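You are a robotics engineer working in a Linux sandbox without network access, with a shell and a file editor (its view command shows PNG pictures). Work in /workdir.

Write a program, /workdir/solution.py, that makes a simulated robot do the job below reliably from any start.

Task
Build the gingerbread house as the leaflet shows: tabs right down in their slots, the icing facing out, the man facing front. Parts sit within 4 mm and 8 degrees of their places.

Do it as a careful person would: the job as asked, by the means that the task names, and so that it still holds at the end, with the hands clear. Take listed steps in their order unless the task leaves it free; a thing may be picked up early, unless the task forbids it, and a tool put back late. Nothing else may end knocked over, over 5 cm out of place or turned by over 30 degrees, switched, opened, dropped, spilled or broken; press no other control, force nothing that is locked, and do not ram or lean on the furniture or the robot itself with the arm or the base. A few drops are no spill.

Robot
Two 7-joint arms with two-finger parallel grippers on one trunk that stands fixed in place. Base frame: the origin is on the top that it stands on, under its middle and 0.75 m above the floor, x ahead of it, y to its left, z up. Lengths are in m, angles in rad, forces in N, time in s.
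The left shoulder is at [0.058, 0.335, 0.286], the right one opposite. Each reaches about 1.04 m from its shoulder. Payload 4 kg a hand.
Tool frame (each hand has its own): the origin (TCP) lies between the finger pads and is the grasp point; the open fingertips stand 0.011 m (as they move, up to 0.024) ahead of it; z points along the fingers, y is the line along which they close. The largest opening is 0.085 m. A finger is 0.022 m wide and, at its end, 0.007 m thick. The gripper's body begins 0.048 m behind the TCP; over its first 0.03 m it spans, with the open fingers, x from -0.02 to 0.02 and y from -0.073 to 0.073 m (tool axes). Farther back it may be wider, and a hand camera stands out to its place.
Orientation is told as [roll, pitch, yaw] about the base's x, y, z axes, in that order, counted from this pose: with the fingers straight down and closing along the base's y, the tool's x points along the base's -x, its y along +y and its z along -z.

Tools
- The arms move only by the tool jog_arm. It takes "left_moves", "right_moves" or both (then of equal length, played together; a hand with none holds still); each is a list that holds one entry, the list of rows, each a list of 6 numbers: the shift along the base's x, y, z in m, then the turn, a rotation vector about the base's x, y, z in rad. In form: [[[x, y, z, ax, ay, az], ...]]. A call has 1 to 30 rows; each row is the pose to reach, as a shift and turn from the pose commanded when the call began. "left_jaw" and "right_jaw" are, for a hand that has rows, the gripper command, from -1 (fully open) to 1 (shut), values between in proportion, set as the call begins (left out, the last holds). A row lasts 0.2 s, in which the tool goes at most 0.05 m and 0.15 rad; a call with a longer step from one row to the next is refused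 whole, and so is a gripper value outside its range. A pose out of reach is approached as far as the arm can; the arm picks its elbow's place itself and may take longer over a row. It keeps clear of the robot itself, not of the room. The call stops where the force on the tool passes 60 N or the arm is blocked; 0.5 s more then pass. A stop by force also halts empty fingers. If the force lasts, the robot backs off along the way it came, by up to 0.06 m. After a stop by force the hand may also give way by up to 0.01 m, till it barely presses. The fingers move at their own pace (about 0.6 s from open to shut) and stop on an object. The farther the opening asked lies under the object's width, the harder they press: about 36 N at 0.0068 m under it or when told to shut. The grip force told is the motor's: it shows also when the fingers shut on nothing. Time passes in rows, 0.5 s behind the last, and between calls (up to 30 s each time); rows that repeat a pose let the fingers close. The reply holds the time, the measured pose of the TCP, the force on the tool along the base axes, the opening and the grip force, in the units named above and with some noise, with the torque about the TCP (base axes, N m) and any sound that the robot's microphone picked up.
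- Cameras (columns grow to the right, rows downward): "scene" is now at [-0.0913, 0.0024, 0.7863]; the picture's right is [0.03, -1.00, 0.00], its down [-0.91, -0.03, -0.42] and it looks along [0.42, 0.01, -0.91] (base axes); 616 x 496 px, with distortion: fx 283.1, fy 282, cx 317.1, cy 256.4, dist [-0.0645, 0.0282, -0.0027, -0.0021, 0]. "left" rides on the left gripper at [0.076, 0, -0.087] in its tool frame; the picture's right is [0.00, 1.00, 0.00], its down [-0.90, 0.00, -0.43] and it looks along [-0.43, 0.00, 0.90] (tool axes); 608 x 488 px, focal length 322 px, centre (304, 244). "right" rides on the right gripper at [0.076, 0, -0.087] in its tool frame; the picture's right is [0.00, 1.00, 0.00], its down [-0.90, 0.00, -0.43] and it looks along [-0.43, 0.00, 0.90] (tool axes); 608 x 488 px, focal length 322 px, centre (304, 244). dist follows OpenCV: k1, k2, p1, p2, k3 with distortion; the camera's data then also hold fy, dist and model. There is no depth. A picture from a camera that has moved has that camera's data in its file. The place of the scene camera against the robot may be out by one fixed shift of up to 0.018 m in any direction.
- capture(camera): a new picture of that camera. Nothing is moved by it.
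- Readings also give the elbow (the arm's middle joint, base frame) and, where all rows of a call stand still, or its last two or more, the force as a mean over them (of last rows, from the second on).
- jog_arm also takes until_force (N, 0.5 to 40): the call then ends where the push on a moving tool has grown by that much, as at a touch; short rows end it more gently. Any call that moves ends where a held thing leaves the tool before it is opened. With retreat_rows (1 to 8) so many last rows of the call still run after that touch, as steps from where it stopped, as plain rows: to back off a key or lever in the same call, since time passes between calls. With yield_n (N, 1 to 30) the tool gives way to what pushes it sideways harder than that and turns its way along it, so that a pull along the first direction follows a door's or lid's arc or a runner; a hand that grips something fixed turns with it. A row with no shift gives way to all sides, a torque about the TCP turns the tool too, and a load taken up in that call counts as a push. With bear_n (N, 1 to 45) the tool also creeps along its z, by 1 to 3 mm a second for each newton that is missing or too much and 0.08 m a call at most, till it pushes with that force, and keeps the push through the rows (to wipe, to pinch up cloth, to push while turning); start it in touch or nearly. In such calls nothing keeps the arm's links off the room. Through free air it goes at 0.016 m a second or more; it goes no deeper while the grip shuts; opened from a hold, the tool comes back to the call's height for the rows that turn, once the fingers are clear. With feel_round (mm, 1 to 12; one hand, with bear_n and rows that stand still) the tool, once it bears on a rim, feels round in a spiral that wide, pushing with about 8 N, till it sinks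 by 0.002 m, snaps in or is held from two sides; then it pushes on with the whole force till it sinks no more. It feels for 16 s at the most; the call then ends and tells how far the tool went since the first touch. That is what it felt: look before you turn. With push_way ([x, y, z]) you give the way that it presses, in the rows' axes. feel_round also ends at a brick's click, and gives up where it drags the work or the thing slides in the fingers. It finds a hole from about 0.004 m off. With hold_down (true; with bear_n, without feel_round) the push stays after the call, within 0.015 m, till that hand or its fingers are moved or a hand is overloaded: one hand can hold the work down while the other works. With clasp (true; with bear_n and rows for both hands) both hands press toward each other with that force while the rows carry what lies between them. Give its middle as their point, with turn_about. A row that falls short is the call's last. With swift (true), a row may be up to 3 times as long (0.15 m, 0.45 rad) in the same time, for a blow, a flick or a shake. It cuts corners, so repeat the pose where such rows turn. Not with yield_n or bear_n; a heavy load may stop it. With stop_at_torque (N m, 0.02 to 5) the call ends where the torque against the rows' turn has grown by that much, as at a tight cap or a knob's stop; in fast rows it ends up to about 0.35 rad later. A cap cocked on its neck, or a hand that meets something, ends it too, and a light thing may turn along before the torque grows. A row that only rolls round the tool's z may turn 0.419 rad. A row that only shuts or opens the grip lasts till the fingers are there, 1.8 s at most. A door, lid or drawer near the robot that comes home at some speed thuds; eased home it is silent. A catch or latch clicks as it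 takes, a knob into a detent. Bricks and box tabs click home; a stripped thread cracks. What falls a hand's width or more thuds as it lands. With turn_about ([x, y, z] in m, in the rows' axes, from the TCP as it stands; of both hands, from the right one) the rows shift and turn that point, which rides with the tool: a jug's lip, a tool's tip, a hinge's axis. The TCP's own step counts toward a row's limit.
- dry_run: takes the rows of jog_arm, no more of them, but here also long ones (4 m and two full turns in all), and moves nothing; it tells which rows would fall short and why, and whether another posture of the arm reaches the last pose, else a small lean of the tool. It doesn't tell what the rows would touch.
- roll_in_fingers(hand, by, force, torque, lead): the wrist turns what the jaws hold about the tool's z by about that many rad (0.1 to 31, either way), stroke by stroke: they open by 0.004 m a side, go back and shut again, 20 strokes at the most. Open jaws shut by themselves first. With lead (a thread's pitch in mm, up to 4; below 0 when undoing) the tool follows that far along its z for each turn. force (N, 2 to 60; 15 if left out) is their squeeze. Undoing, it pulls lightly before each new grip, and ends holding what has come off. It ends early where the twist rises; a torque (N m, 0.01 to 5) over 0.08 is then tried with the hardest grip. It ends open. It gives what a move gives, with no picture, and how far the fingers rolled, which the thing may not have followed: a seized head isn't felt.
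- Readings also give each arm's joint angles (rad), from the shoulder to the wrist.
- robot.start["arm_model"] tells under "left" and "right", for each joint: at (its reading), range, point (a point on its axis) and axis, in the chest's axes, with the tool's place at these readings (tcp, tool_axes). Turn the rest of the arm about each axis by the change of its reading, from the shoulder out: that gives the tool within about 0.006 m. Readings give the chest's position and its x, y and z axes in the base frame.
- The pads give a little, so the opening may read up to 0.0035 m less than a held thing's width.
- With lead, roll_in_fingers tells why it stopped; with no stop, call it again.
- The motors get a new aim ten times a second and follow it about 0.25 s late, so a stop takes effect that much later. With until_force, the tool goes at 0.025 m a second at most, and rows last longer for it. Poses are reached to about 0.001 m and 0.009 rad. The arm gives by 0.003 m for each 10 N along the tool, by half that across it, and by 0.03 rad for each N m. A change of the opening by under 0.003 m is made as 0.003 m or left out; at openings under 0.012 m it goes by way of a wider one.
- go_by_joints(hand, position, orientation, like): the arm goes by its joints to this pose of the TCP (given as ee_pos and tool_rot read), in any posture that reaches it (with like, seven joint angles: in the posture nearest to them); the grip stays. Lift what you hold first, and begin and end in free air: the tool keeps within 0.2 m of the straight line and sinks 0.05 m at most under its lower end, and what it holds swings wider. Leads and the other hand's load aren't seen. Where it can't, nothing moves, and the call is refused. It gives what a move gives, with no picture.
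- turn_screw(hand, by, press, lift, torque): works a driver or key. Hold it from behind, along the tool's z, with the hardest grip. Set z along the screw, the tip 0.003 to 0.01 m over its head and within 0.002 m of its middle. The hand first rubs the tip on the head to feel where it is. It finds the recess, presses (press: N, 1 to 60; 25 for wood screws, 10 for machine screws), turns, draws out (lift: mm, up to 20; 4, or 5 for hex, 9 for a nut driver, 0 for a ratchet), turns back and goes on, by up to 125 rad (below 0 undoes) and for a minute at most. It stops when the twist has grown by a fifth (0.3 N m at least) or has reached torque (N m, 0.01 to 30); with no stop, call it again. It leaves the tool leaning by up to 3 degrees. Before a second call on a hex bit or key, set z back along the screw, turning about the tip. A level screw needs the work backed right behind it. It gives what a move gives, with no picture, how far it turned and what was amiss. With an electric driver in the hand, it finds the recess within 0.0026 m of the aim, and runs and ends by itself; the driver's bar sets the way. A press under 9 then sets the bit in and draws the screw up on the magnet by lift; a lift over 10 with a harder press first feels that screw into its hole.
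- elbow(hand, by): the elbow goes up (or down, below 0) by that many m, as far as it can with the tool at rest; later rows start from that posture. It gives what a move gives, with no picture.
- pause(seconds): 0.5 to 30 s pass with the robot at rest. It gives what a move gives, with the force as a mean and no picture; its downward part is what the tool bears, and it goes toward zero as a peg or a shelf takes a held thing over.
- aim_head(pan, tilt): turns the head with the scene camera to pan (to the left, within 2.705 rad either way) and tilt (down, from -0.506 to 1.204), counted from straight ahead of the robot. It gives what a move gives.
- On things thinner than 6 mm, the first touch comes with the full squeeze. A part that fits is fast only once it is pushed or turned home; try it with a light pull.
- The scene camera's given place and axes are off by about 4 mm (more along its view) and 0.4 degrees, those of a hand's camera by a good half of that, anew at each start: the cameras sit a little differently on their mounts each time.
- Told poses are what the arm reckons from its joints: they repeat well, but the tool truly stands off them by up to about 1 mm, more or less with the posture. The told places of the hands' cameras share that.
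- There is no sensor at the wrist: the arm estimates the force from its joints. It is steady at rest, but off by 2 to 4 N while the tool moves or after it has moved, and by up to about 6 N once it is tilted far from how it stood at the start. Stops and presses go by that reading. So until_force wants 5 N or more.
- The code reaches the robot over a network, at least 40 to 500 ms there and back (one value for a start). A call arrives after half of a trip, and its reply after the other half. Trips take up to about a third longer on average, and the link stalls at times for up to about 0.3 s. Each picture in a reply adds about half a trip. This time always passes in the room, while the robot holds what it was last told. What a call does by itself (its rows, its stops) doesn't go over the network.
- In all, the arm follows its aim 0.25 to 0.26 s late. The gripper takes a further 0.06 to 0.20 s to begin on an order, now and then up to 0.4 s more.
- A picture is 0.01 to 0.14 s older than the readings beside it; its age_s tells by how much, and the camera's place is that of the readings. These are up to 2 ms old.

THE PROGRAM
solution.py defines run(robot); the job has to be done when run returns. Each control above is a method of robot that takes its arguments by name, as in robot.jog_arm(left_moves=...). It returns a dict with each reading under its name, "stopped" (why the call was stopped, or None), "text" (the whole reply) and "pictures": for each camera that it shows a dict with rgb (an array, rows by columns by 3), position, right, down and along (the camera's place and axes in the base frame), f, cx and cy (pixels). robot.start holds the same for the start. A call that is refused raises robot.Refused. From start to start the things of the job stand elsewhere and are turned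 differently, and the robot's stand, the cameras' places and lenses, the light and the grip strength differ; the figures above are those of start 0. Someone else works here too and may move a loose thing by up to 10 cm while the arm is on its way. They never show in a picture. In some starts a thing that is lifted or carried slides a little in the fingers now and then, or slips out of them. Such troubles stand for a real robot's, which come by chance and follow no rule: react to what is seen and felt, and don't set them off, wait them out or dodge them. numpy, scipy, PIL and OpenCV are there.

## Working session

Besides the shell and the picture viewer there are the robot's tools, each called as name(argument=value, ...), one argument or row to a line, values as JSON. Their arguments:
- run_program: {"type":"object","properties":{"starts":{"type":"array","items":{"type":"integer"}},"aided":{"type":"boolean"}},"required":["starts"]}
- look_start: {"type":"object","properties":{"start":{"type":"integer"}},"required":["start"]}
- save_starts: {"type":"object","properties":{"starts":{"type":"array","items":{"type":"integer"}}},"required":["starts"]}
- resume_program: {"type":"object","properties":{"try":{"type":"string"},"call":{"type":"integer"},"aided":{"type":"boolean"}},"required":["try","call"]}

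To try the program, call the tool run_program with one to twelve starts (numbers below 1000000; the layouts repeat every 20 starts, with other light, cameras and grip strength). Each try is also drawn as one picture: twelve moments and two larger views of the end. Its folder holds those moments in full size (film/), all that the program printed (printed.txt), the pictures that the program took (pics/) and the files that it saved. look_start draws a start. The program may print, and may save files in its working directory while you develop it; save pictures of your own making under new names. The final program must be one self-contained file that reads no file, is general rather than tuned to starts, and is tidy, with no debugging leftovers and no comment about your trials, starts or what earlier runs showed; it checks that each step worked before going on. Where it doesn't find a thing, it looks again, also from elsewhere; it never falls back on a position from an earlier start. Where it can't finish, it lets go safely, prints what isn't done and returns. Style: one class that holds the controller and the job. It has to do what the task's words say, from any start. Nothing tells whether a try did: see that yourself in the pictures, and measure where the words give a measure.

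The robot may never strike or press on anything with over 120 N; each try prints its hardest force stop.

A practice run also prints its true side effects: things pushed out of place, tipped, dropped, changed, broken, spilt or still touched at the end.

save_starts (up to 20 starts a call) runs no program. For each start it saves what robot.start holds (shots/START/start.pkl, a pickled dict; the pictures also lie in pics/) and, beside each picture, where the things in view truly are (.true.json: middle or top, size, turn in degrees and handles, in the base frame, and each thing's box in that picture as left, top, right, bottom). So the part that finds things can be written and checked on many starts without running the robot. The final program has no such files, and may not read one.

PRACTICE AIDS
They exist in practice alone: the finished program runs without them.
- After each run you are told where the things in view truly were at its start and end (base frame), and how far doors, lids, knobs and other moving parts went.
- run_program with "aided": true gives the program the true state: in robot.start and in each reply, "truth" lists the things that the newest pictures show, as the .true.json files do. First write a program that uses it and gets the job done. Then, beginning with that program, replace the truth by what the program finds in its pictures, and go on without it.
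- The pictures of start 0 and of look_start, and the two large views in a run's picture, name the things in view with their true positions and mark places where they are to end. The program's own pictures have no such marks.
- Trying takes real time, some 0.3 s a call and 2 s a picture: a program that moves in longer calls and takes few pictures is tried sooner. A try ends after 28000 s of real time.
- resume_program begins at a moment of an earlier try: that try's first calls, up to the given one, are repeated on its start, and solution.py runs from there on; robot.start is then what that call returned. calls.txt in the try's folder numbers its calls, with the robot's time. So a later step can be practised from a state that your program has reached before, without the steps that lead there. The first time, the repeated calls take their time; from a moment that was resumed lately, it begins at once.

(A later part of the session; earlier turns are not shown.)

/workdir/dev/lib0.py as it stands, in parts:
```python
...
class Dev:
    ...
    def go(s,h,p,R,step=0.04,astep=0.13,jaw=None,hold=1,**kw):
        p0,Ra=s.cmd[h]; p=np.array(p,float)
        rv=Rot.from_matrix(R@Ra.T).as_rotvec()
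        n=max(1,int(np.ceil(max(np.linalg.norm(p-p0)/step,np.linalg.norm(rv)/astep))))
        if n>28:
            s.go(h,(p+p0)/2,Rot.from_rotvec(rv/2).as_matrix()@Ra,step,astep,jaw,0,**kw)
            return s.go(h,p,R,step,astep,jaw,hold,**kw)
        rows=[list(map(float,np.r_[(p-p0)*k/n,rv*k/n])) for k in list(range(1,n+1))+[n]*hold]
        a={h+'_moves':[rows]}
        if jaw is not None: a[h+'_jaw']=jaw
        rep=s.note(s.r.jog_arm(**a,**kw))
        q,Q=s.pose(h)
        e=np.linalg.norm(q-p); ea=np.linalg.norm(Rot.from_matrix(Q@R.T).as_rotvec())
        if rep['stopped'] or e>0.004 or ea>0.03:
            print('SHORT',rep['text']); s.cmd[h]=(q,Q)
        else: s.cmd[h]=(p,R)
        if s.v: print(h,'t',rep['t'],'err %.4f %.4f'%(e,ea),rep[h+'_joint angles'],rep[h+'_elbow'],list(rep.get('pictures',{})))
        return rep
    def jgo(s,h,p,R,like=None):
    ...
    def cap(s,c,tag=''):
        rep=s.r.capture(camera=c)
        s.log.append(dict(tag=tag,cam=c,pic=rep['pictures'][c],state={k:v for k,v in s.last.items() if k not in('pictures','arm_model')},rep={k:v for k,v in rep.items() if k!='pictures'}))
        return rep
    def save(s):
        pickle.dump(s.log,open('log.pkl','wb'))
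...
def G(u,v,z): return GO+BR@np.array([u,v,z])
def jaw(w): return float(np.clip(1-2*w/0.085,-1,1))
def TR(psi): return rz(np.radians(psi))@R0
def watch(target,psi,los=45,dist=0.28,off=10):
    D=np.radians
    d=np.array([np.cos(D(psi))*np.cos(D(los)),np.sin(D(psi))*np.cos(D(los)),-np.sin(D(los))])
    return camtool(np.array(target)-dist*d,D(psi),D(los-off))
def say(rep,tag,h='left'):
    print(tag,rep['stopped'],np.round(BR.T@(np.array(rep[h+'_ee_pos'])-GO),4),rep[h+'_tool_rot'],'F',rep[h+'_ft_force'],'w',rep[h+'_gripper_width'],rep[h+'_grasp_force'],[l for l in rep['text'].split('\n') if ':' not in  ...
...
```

View /workdir/m1.png

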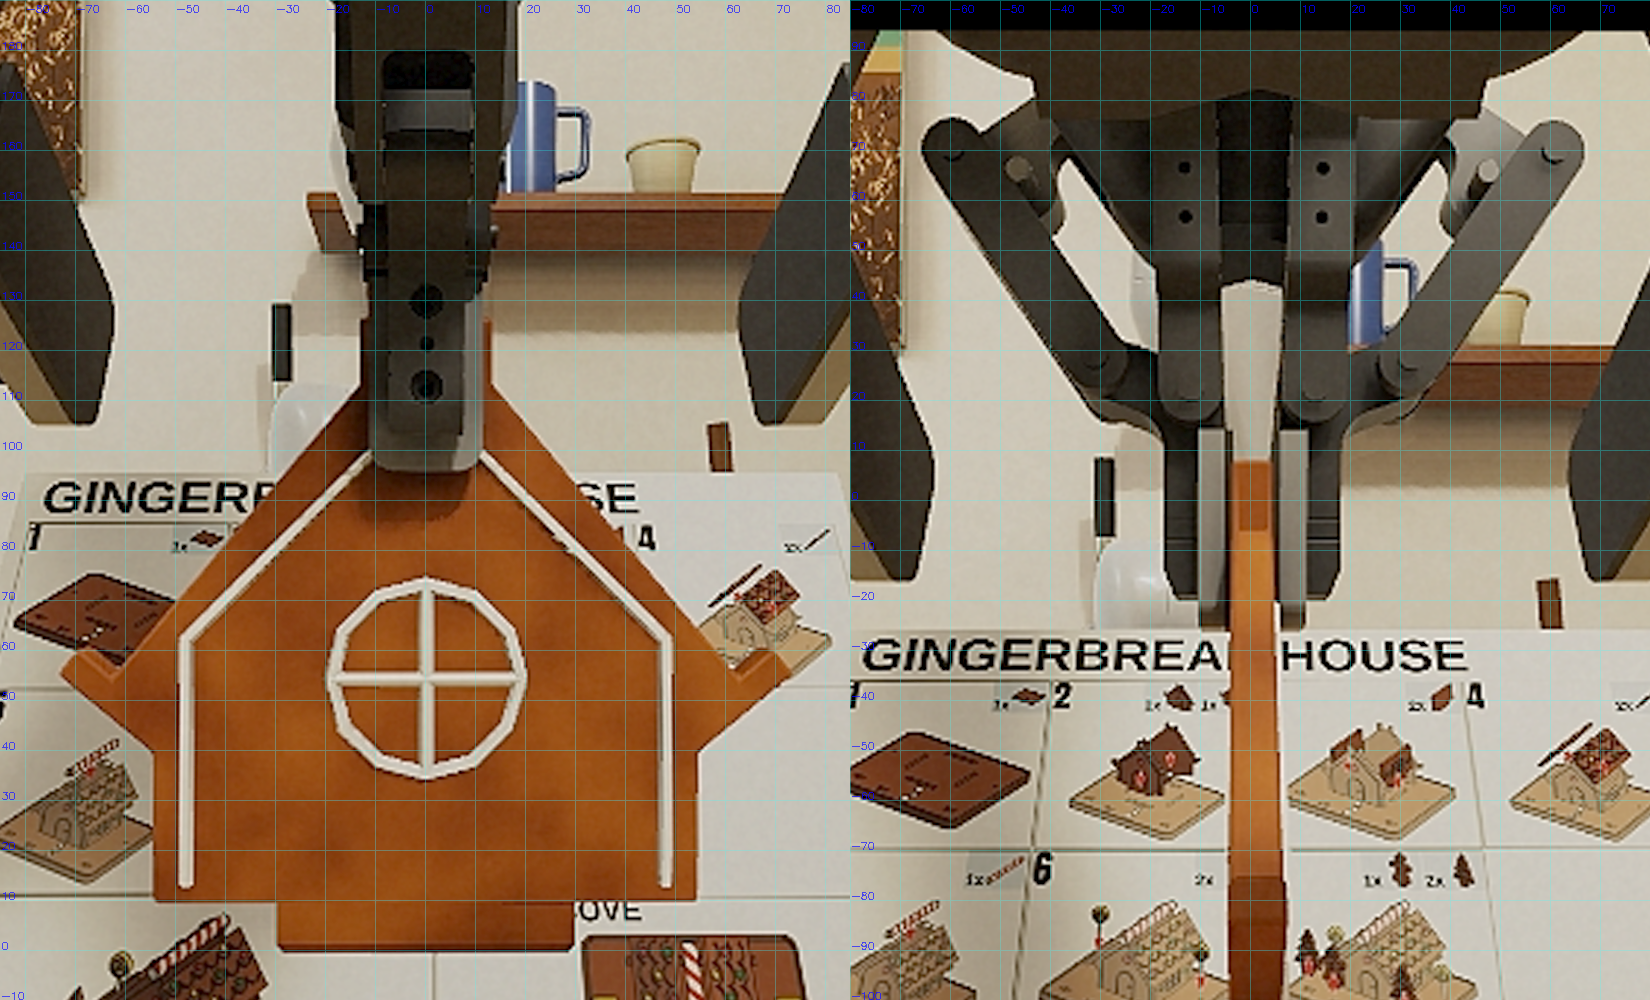

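View /workdir/m2.png

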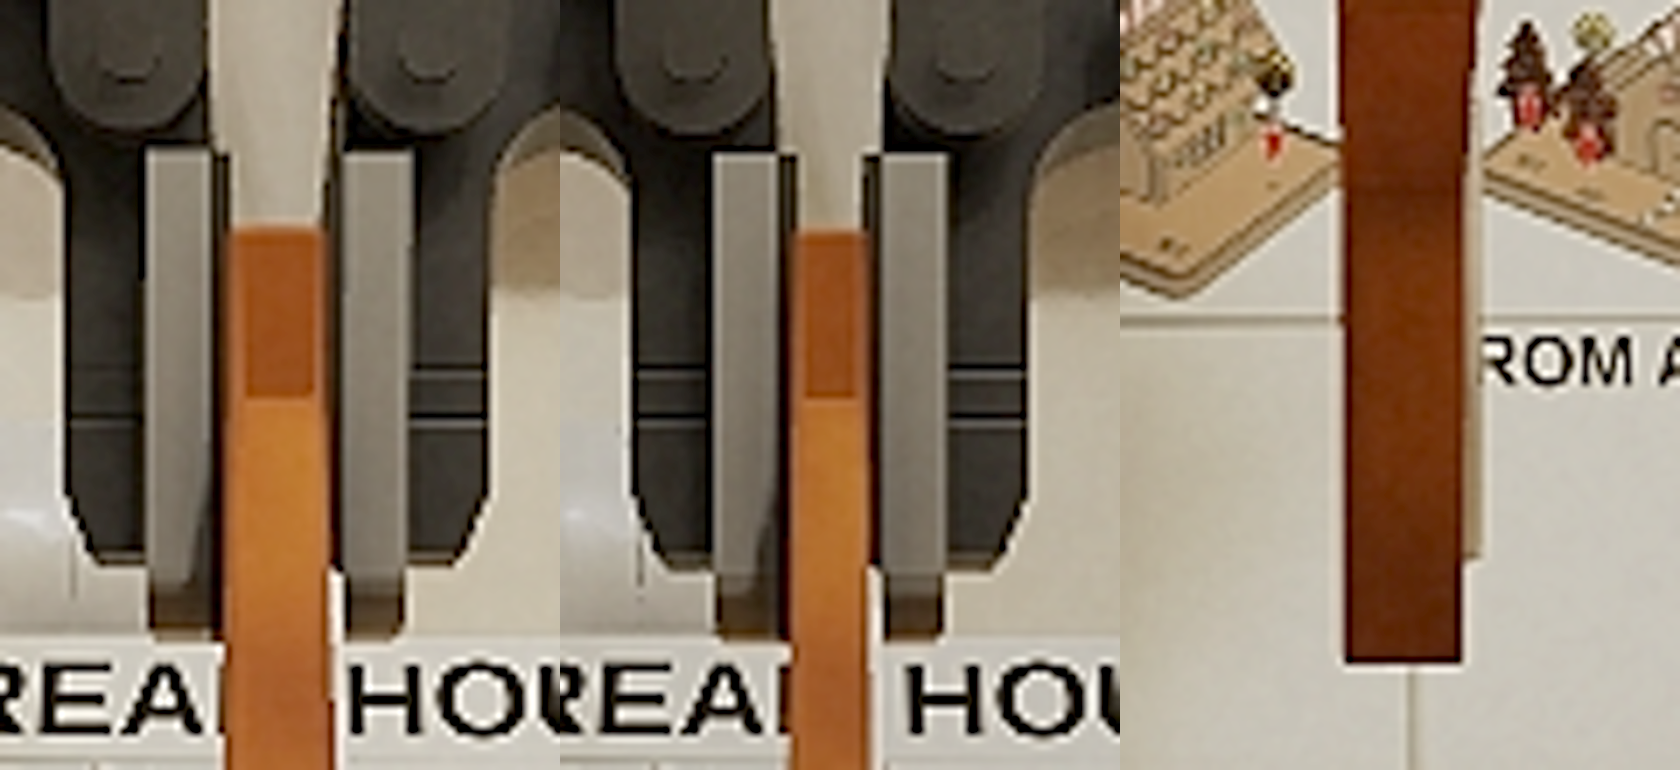

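```bash
cd /workdir
sed -i "s/^        p0,Ra=s.cmd\[h\]; p=np.array(p,float)/        s.n=getattr(s,'n',0)+1\n        if s.n>400: raise RuntimeError('too many')\n        p0,Ra=s.cmd[h]; p=np.array(p,float)/; s/            print('SHORT',rep\['text'\]); s.cmd\[h\]=(q,Q)/            print('SHORT',h,rep['stopped'],round(e,4),round(ea,3),[l for l in rep['text'].split(chr(10)) if 'reach' in l]); s.cmd[h]=(q,Q)\n            if 'until_force' not in kw and e>0.01: s.save(); raise RuntimeError('short')/" dev/lib0.py
cat dev/lib0.py > solution.py; cat >> solution.py <<'E'
def run(robot):
    d=Dev(robot); D=np.radians
    p,R=d.cmd['right']
    d.go('right',p+[0,0,0.06],R)
    d.jgo('right',G(-0.05,-0.25,0.3),TR(135),like=[-0.5,0.5,0,1.5,0,1.2,-1.3])
    d.go('left',G(0.3,0.05,0.33),TR(45))
    for psi,los,dist in ((135,50,.25),(135,75,.22),(180,65,.25),(225,70,.22),(90,60,.25)):
        d.go('right',*watch(G(0,0,0.024),psi,los,dist)); d.cap('right','calib')
    d.go('right',G(-0.05,-0.2,0.25),TR(135))
    def show(name,src,psi0,zg,w,zc,dist,psis):
        d.go('right',*watch(G(-0.15,-0.2,0.25),135,8,dist,6))
        d.go('left',G(*src,0.27),TR(psi0),jaw=jaw(0.03))
        d.go('left',G(*src,zg),TR(psi0),step=0.025)
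        for k in range(3):
            d.go('left',G(*src,zg),TR(psi0),jaw=jaw(.016),hold=2)
            say(d.go('left',G(*src,zg),TR(psi0),jaw=jaw(w/1000),hold=5),name+' grip')
        d.go('left',G(*src,zg+0.02),TR(psi0),step=0.007)
        d.go('left',G(*src,0.27),TR(psi0))
        d.go('left',G(0,0.02,0.27),TR(psis[0]))
        d.go('right',*watch(G(0,0.02,0.27-zg+zc),135,8,dist,6))
        for psi in psis:
            d.go('left',G(0,0.02,0.27),TR(psi)); d.cap('right',f'{name} {psi} {zg}')
        d.go('right',*watch(G(-0.15,-0.2,0.25),135,8,dist,6))
        d.go('left',G(0,0.02,0.27),TR(psi0))
        d.go('left',G(*src,0.27),TR(psi0))
        d.go('left',G(*src,zg+0.02),TR(psi0),hold=3)
        r=d.go('left',G(*src,zg+0.0005),TR(psi0),step=0.004,hold=3); say(r,'back')
        d.go('left',G(*src,zg),TR(psi0),jaw=jaw(0.02),hold=3)
        d.go('left',G(*src,0.27),TR(psi0))
    show('wall',(0.23,-0.015),45,0.087,7.33,0.04,0.21,(45,135))
    show('fir',(0.28,-0.14),45,0.100,7.33,0.05,0.21,(45,135))
    show('lolli',(0.195,-0.14),45,0.090,9,0.045,0.21,(45,135))
    show('man',(-0.195,-0.15),45,0.100,9.67,0.045,0.21,(45,135))
    show('roof',(0.365,0.025),135,0.098,9,0.045,0.21,(225,135))
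    show('door',(-0.24,-0.035),45,0.134,7.33,0.07,0.21,(45,135))
    d.go('left',G(0,0.02,0.15),TR(45),jaw=jaw(.02))
    d.go('right',*watch(G(0,0.02,0.25),135,8,0.33,6)); d.cap('right','hand')
    d.go('left',G(0,0.02,0.15),TR(135),jaw=-1); d.cap('right','hand')
    d.save()
E
```

```text
(no output)
```

run_program(
  starts=[8],
)

```text
start 8: the program ran to its end; ended at 304 s after 163 calls; force stops 0; side effects: none; picture: runs/008_start8/film.png
truly, at the start (base frame, m): door gable middle [0.263, -0.143, 0.076], turned 45.0 degrees; window gable middle [0.173, -0.053, 0.076], turned 45.0 degrees; gingerbread wall middle [0.581, 0.204, 0.043], turned 45.0 degrees; gingerbread wall middle [0.507, 0.278, 0.043], turned 45.0 degrees; gingerbread fir middle [0.315, -0.251, 0.054], turned 45.0 degrees; gingerbread fir middle [0.704, 0.152, 0.054], turned 45.0 degrees; gingerbread man middle [0.376, -0.192, 0.05], turned 45.0 degrees; gingerbread roof middle [0.121, -0.197, 0.05], turned 135.0 degrees; gingerbread roof middle [0.646, 0.328, 0.05], turned -45.0 degrees; candy stick middle [0.524, -0.057, 0.02], turned 45.0 degrees; lollipop middle [0.643, 0.092, 0.049], turned 45.0 degrees; lollipop middle [0.76, 0.209, 0.049], turned 45.0 degrees; gingerbread leaflet middle [0.23, 0.237, 0.133], turned 45.0 degrees; gingerbread ground middle [0.407, 0.053, 0.019], turned 45.0 degrees; gingerbread work board middle [0.435, 0.032, 0.013], turned 45.0 degrees
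truly, at the end (base frame, m): door gable middle [0.263, -0.143, 0.076], turned 45.0 degrees; window gable middle [0.173, -0.053, 0.076], turned 45.0 degrees; gingerbread wall middle [0.581, 0.204, 0.043], turned 45.0 degrees; gingerbread wall middle [0.507, 0.278, 0.043], turned 45.0 degrees; gingerbread fir middle [0.315, -0.251, 0.054], turned 45.0 degrees; gingerbread fir middle [0.704, 0.152, 0.054], turned 45.0 degrees; gingerbread man middle [0.376, -0.192, 0.05], turned 45.0 degrees; gingerbread roof middle [0.121, -0.197, 0.05], turned 135.0 degrees; gingerbread roof middle [0.646, 0.328, 0.05], turned -45.0 degrees; candy stick middle [0.524, -0.057, 0.02], turned 45.0 degrees; lollipop middle [0.641, 0.092, 0.049], turned 45.0 degrees; lollipop middle [0.76, 0.209, 0.049], turned 45.0 degrees; gingerbread ground middle [0.407, 0.053, 0.019], turned 45.0 degrees; gingerbread work board middle [0.435, 0.032, 0.013], turned 45.0 degrees; gingerbread leaflet middle [0.23, 0.237, 0.133], turned 45.0 degrees
truly, parts that move: spinner lid turns from 0 (shut) to 100 (open) degrees: -0 at the start, -0 to -0 on the way, -0 at the end; spinner basket turns from 0 (shut) to 360 (open) degrees: -0 at the start, -0 to -0 on the way, -0 at the end
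head pan, tilt: [-0.028, 1.084]
wall grip None [ 0.2299 -0.0155  0.0871] [-0.002, 0.004, 0.787] F [0.0, -0.1, 0.0] w 0.0076 4.2 []
wall grip None [ 0.2299 -0.0155  0.087 ] [-0.002, 0.004, 0.787] F [0.0, 0.0, 0.0] w 0.0079 2.3 []
wall grip None [ 0.2299 -0.0155  0.087 ] [-0.002, 0.004, 0.787] F [0.1, -0.1, -0.1] w 0.0079 1.6 []
SHORT right None 0.0064 0.004 ['right hand out of reach, approached as far as the arm can: row 7 (row 7: joint 6 at its end (1 is at the shoulder); short by 0.006 m and 0.0 rad)']
back None [ 0.2301 -0.0148  0.088 ] [0.004, -0.004, 0.785] F [0.8, 0.7, -1.3] w 0.0079 1.1 []
fir grip None [ 0.2799 -0.1401  0.1001] [0.0, 0.002, 0.785] F [1.1, 0.1, -0.1] w 0.0079 1.1 []
fir grip None [ 0.2799 -0.1401  0.1   ] [0.0, 0.002, 0.785] F [1.1, 0.2, -0.1] w 0.0079 0.2 []
fir grip None [ 0.2799 -0.1401  0.1   ] [0.0, 0.002, 0.785] F [1.1, 0.1, -0.2] w 0.0079 0.1 []
back None [ 0.2801 -0.1399  0.1008] [-0.002, 0.0, 0.786] F [1.2, 0.5, -0.2] w 0.0079 0.0 []
lolli grip None [ 0.1949 -0.1399  0.0896] [-0.002, 0.0, 0.786] F [0.5, 0.1, -0.8] w 0.0096 4.8 []
lolli grip None [ 0.1949 -0.1399  0.0896] [-0.002, 0.0, 0.786] F [0.5, 0.1, -0.7] w 0.0096 3.3 []
lolli grip None [ 0.1949 -0.1398  0.0895] [-0.002, 0.0, 0.786] F [0.5, 0.1, -0.6] w 0.0096 2.7 []
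back None [ 0.1949 -0.1401  0.0905] [0.0, -0.002, 0.784] F [0.6, -0.4, 0.1] w 0.0096 2.3 []
man grip None [-0.195  -0.1499  0.1   ] [0.0, -0.002, 0.784] F [0.9, 0.0, 0.3] w 0.0109 4.3 []
man grip None [-0.195  -0.1499  0.0999] [0.0, -0.002, 0.784] F [0.8, 0.1, 0.2] w 0.0109 4.8 []
man grip None [-0.195  -0.1499  0.0999] [0.0, -0.002, 0.784] F [0.9, 0.0, 0.2] w 0.0109 5.3 []
back None [-0.1948 -0.1501  0.1008] [0.0, 0.0, 0.789] F [0.7, 0.2, -0.3] w 0.0109 4.9 []
roof grip None [0.3651 0.0247 0.098 ] [0.002, 0.003, 2.358] F [0.3, 0.1, -1.0] w 0.0099 1.9 []
roof grip None [0.3651 0.0248 0.098 ] [0.002, 0.003, 2.358] F [0.4, 0.1, -0.6] w 0.0099 1.0 []
roof grip None [0.3651 0.0248 0.0979] [0.002, 0.003, 2.36] F [0.5, 0.1, -0.4] w 0.0096 5.4 []
back None [0.3649 0.0247 0.0982] [-0.001, 0.0, 2.36] F [0.0, 0.0, -1.2] w 0.0096 5.4 []
door grip None [-0.2396 -0.035   0.134 ] [-0.002, 0.002, 0.785] F [0.9, 0.3, -0.5] w 0.0076 2.6 []
door grip None [-0.2396 -0.035   0.134 ] [-0.002, 0.002, 0.785] F [0.9, 0.2, -0.5] w 0.0079 1.1 []
door grip None [-0.2396 -0.035   0.1339] [-0.002, 0.002, 0.785] F [1.0, 0.2, -0.6] w 0.0079 1.1 []
back None [-0.24   -0.035   0.1346] [0.001, 0.0, 0.783] F [1.3, -0.1, 0.2] w 0.0079 1.3 []
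```

```bash
cd /workdir; ls runs
```

```text
002_start8
003_start8
004_start8
005_start8
006_start10
006_start12
006_start8
007_start8
008_start8
```

```bash
cd /workdir; ls; ls runs dev; cat dev/lib0.py; cat dev/vis.py
```

```text
dev
m0.png
m1.png
m2.png
pics
runs
shots
solution.py
start0
tab.py
dev:
cal0.py
fit0.py
lib0.py
mont.py
vis.py

runs:
002_start8
003_start8
004_start8
005_start8
006_start10
006_start12
006_start8
007_start8
008_start8
import numpy as np, pickle, json
from scipy.spatial.transform import Rotation as Rot
R0=np.diag([-1.,1.,-1.])
def rz(a): return Rot.from_rotvec([0,0,a]).as_matrix()
def ry(a): return Rot.from_rotvec([0,a,0]).as_matrix()
def rx(a): return Rot.from_rotvec([a,0,0]).as_matrix()
class Dev:
    def __init__(s,robot):
        s.r=robot; s.last=dict(robot.start); s.log=[]; s.v=0
        s.cmd={h:s.pose(h) for h in ('left','right')}
    def pose(s,h):
        return np.array(s.last[h+'_ee_pos']), Rot.from_euler('xyz',s.last[h+'_tool_rot']).as_matrix()@R0
    def note(s,rep):
        s.last.update(rep); return rep
    def go(s,h,p,R,step=0.04,astep=0.13,jaw=None,hold=1,**kw):
        s.n=getattr(s,'n',0)+1
        if s.n>400: raise RuntimeError('too many')
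        p0,Ra=s.cmd[h]; p=np.array(p,float)
        rv=Rot.from_matrix(R@Ra.T).as_rotvec()
        n=max(1,int(np.ceil(max(np.linalg.norm(p-p0)/step,np.linalg.norm(rv)/astep))))
        if n>28:
            s.go(h,(p+p0)/2,Rot.from_rotvec(rv/2).as_matrix()@Ra,step,astep,jaw,0,**kw)
            return s.go(h,p,R,step,astep,jaw,hold,**kw)
        rows=[list(map(float,np.r_[(p-p0)*k/n,rv*k/n])) for k in list(range(1,n+1))+[n]*hold]
        a={h+'_moves':[rows]}
        if jaw is not None: a[h+'_jaw']=jaw
        rep=s.note(s.r.jog_arm(**a,**kw))
        q,Q=s.pose(h)
        e=np.linalg.norm(q-p); ea=np.linalg.norm(Rot.from_matrix(Q@R.T).as_rotvec())
        if rep['stopped'] or e>0.004 or ea>0.03:
            print('SHORT',h,rep['stopped'],round(e,4),round(ea,3),[l for l in rep['text'].split(chr(10)) if 'reach' in l]); s.cmd[h]=(q,Q)
            if 'until_force' not in kw and e>0.01: s.save(); raise RuntimeError('short')
        else: s.cmd[h]=(p,R)
        if s.v: print(h,'t',rep['t'],'err %.4f %.4f'%(e,ea),rep[h+'_joint angles'],rep[h+'_elbow'],list(rep.get('pictures',{})))
        return rep
    def jgo(s,h,p,R,like=None):
        o=Rot.from_matrix(R@R0.T).as_euler('xyz')
        kw={} if like is None else {'like':list(map(float,like))}
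        try:
            rep=s.note(s.r.go_by_joints(hand=h,position=list(map(float,p)),orientation=list(map(float,o)),**kw))
        except s.r.Refused as e:
            print('REFUSED',e); return
        print(rep['text'])
        s.cmd[h]=s.pose(h)
        return rep
    def cap(s,c,tag=''):
        rep=s.r.capture(camera=c)
        s.log.append(dict(tag=tag,cam=c,pic=rep['pictures'][c],state={k:v for k,v in s.last.items() if k not in('pictures','arm_model')},rep={k:v for k,v in rep.items() if k!='pictures'}))
        return rep
    def save(s):
        pickle.dump(s.log,open('log.pkl','wb'))
BO=np.array([0.435,0.032,0]); BR=rz(np.pi/4)
def B(u,v,z): return BO+BR@np.array([u,v,z])
def camtool(c,yaw,pitch_down):
    # tool pose with the camera at c, heading yaw, looking pitch_down below level
    R=rz(yaw)@ry(-(np.pi/2-np.arctan2(.43,.9)-pitch_down))@R0
    return np.array(c)-R@np.array([0.076,0,-0.087]),R
GO=BR@np.array([0.325,-0.25,0])
def G(u,v,z): return GO+BR@np.array([u,v,z])
def jaw(w): return float(np.clip(1-2*w/0.085,-1,1))
def TR(psi): return rz(np.radians(psi))@R0
def watch(target,psi,los=45,dist=0.28,off=10):
    D=np.radians
    d=np.array([np.cos(D(psi))*np.cos(D(los)),np.sin(D(psi))*np.cos(D(los)),-np.sin(D(los))])
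    return camtool(np.array(target)-dist*d,D(psi),D(los-off))
def say(rep,tag,h='left'):
    print(tag,rep['stopped'],np.round(BR.T@(np.array(rep[h+'_ee_pos'])-GO),4),rep[h+'_tool_rot'],'F',rep[h+'_ft_force'],'w',rep[h+'_gripper_width'],rep[h+'_grasp_force'],[l for l in rep['text'].split('\n') if ':' not in l or 'sound' in l or 'stop' in l])
def tr(rep,*names):
    for t in rep.get('truth',[]):
        if any(n in t['name'] for n in names): print('   T',t['name'],np.round(BR.T@(np.array(t['centre'])-GO),4),t.get('yaw'),t.get('tilt'),t.get('foot_top_z'))
import pickle,numpy as np,cv2,sys
sys.path.insert(0,'/workdir/dev')
from lib0 import *
def load(run): return pickle.load(open(f'/workdir/runs/{run}/log.pkl','rb'))
def proj(pic,P):
    P=np.asarray(P,float); d=P-np.array(pic['position'])
    x=d@np.array(pic['right']);y=d@np.array(pic['down']);z=d@np.array(pic['along'])
    x=x/z;y=y/z
    if 'dist' in pic:
        k1,k2,p1,p2,k3=pic['dist'];r2=x*x+y*y;k=1+k1*r2+k2*r2*r2+k3*r2**3
        x,y=x*k+2*p1*x*y+p2*(r2+2*x*x),y*k+p1*(r2+2*y*y)+2*p2*x*y
    return np.stack([pic['cx']+pic['f']*x,pic['cy']+pic.get('fy',pic['f'])*y],-1)
def rect(pic,o,a,b,ar,br,res,grid=0.01,off=-0.5):
    A,Bm=np.meshgrid(np.arange(ar[0],ar[1],res),np.arange(br[1],br[0],-res))
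    P=np.array(o)+A[...,None]*np.array(a)+Bm[...,None]*np.array(b)
    uv=(proj(pic,P)+off).astype(np.float32)
    im=cv2.remap(pic['rgb'][:,:,::-1].copy(),uv[...,0],uv[...,1],cv2.INTER_CUBIC)
    if grid:
        ov=im.copy()
        for k in range(int(np.ceil(ar[0]/grid)),int(ar[1]/grid)+1):
            x=int(round((k*grid-ar[0])/res)); cv2.line(ov,(x,0),(x,im.shape[0]),(255,255,0),1); cv2.putText(im,str(int(round(k*grid*1000))),(x+1,12),0,0.35,(255,0,0),1)
        for k in range(int(np.ceil(br[0]/grid)),int(br[1]/grid)+1):
            y=int(round((br[1]-k*grid)/res)); cv2.line(ov,(0,y),(im.shape[1],y),(255,255,0),1); cv2.putText(im,str(int(round(k*grid*1000))),(1,y-1),0,0.35,(255,0,0),1)
        im=cv2.addWeighted(im,0.75,ov,0.25,0)
    return im
U=BR[:,0];V=BR[:,1];Z=BR[:,2]
def withcam(pic,T):
    return dict(pic,position=T[:3,3],right=T[:3,0],down=T[:3,1],along=T[:3,2])
```

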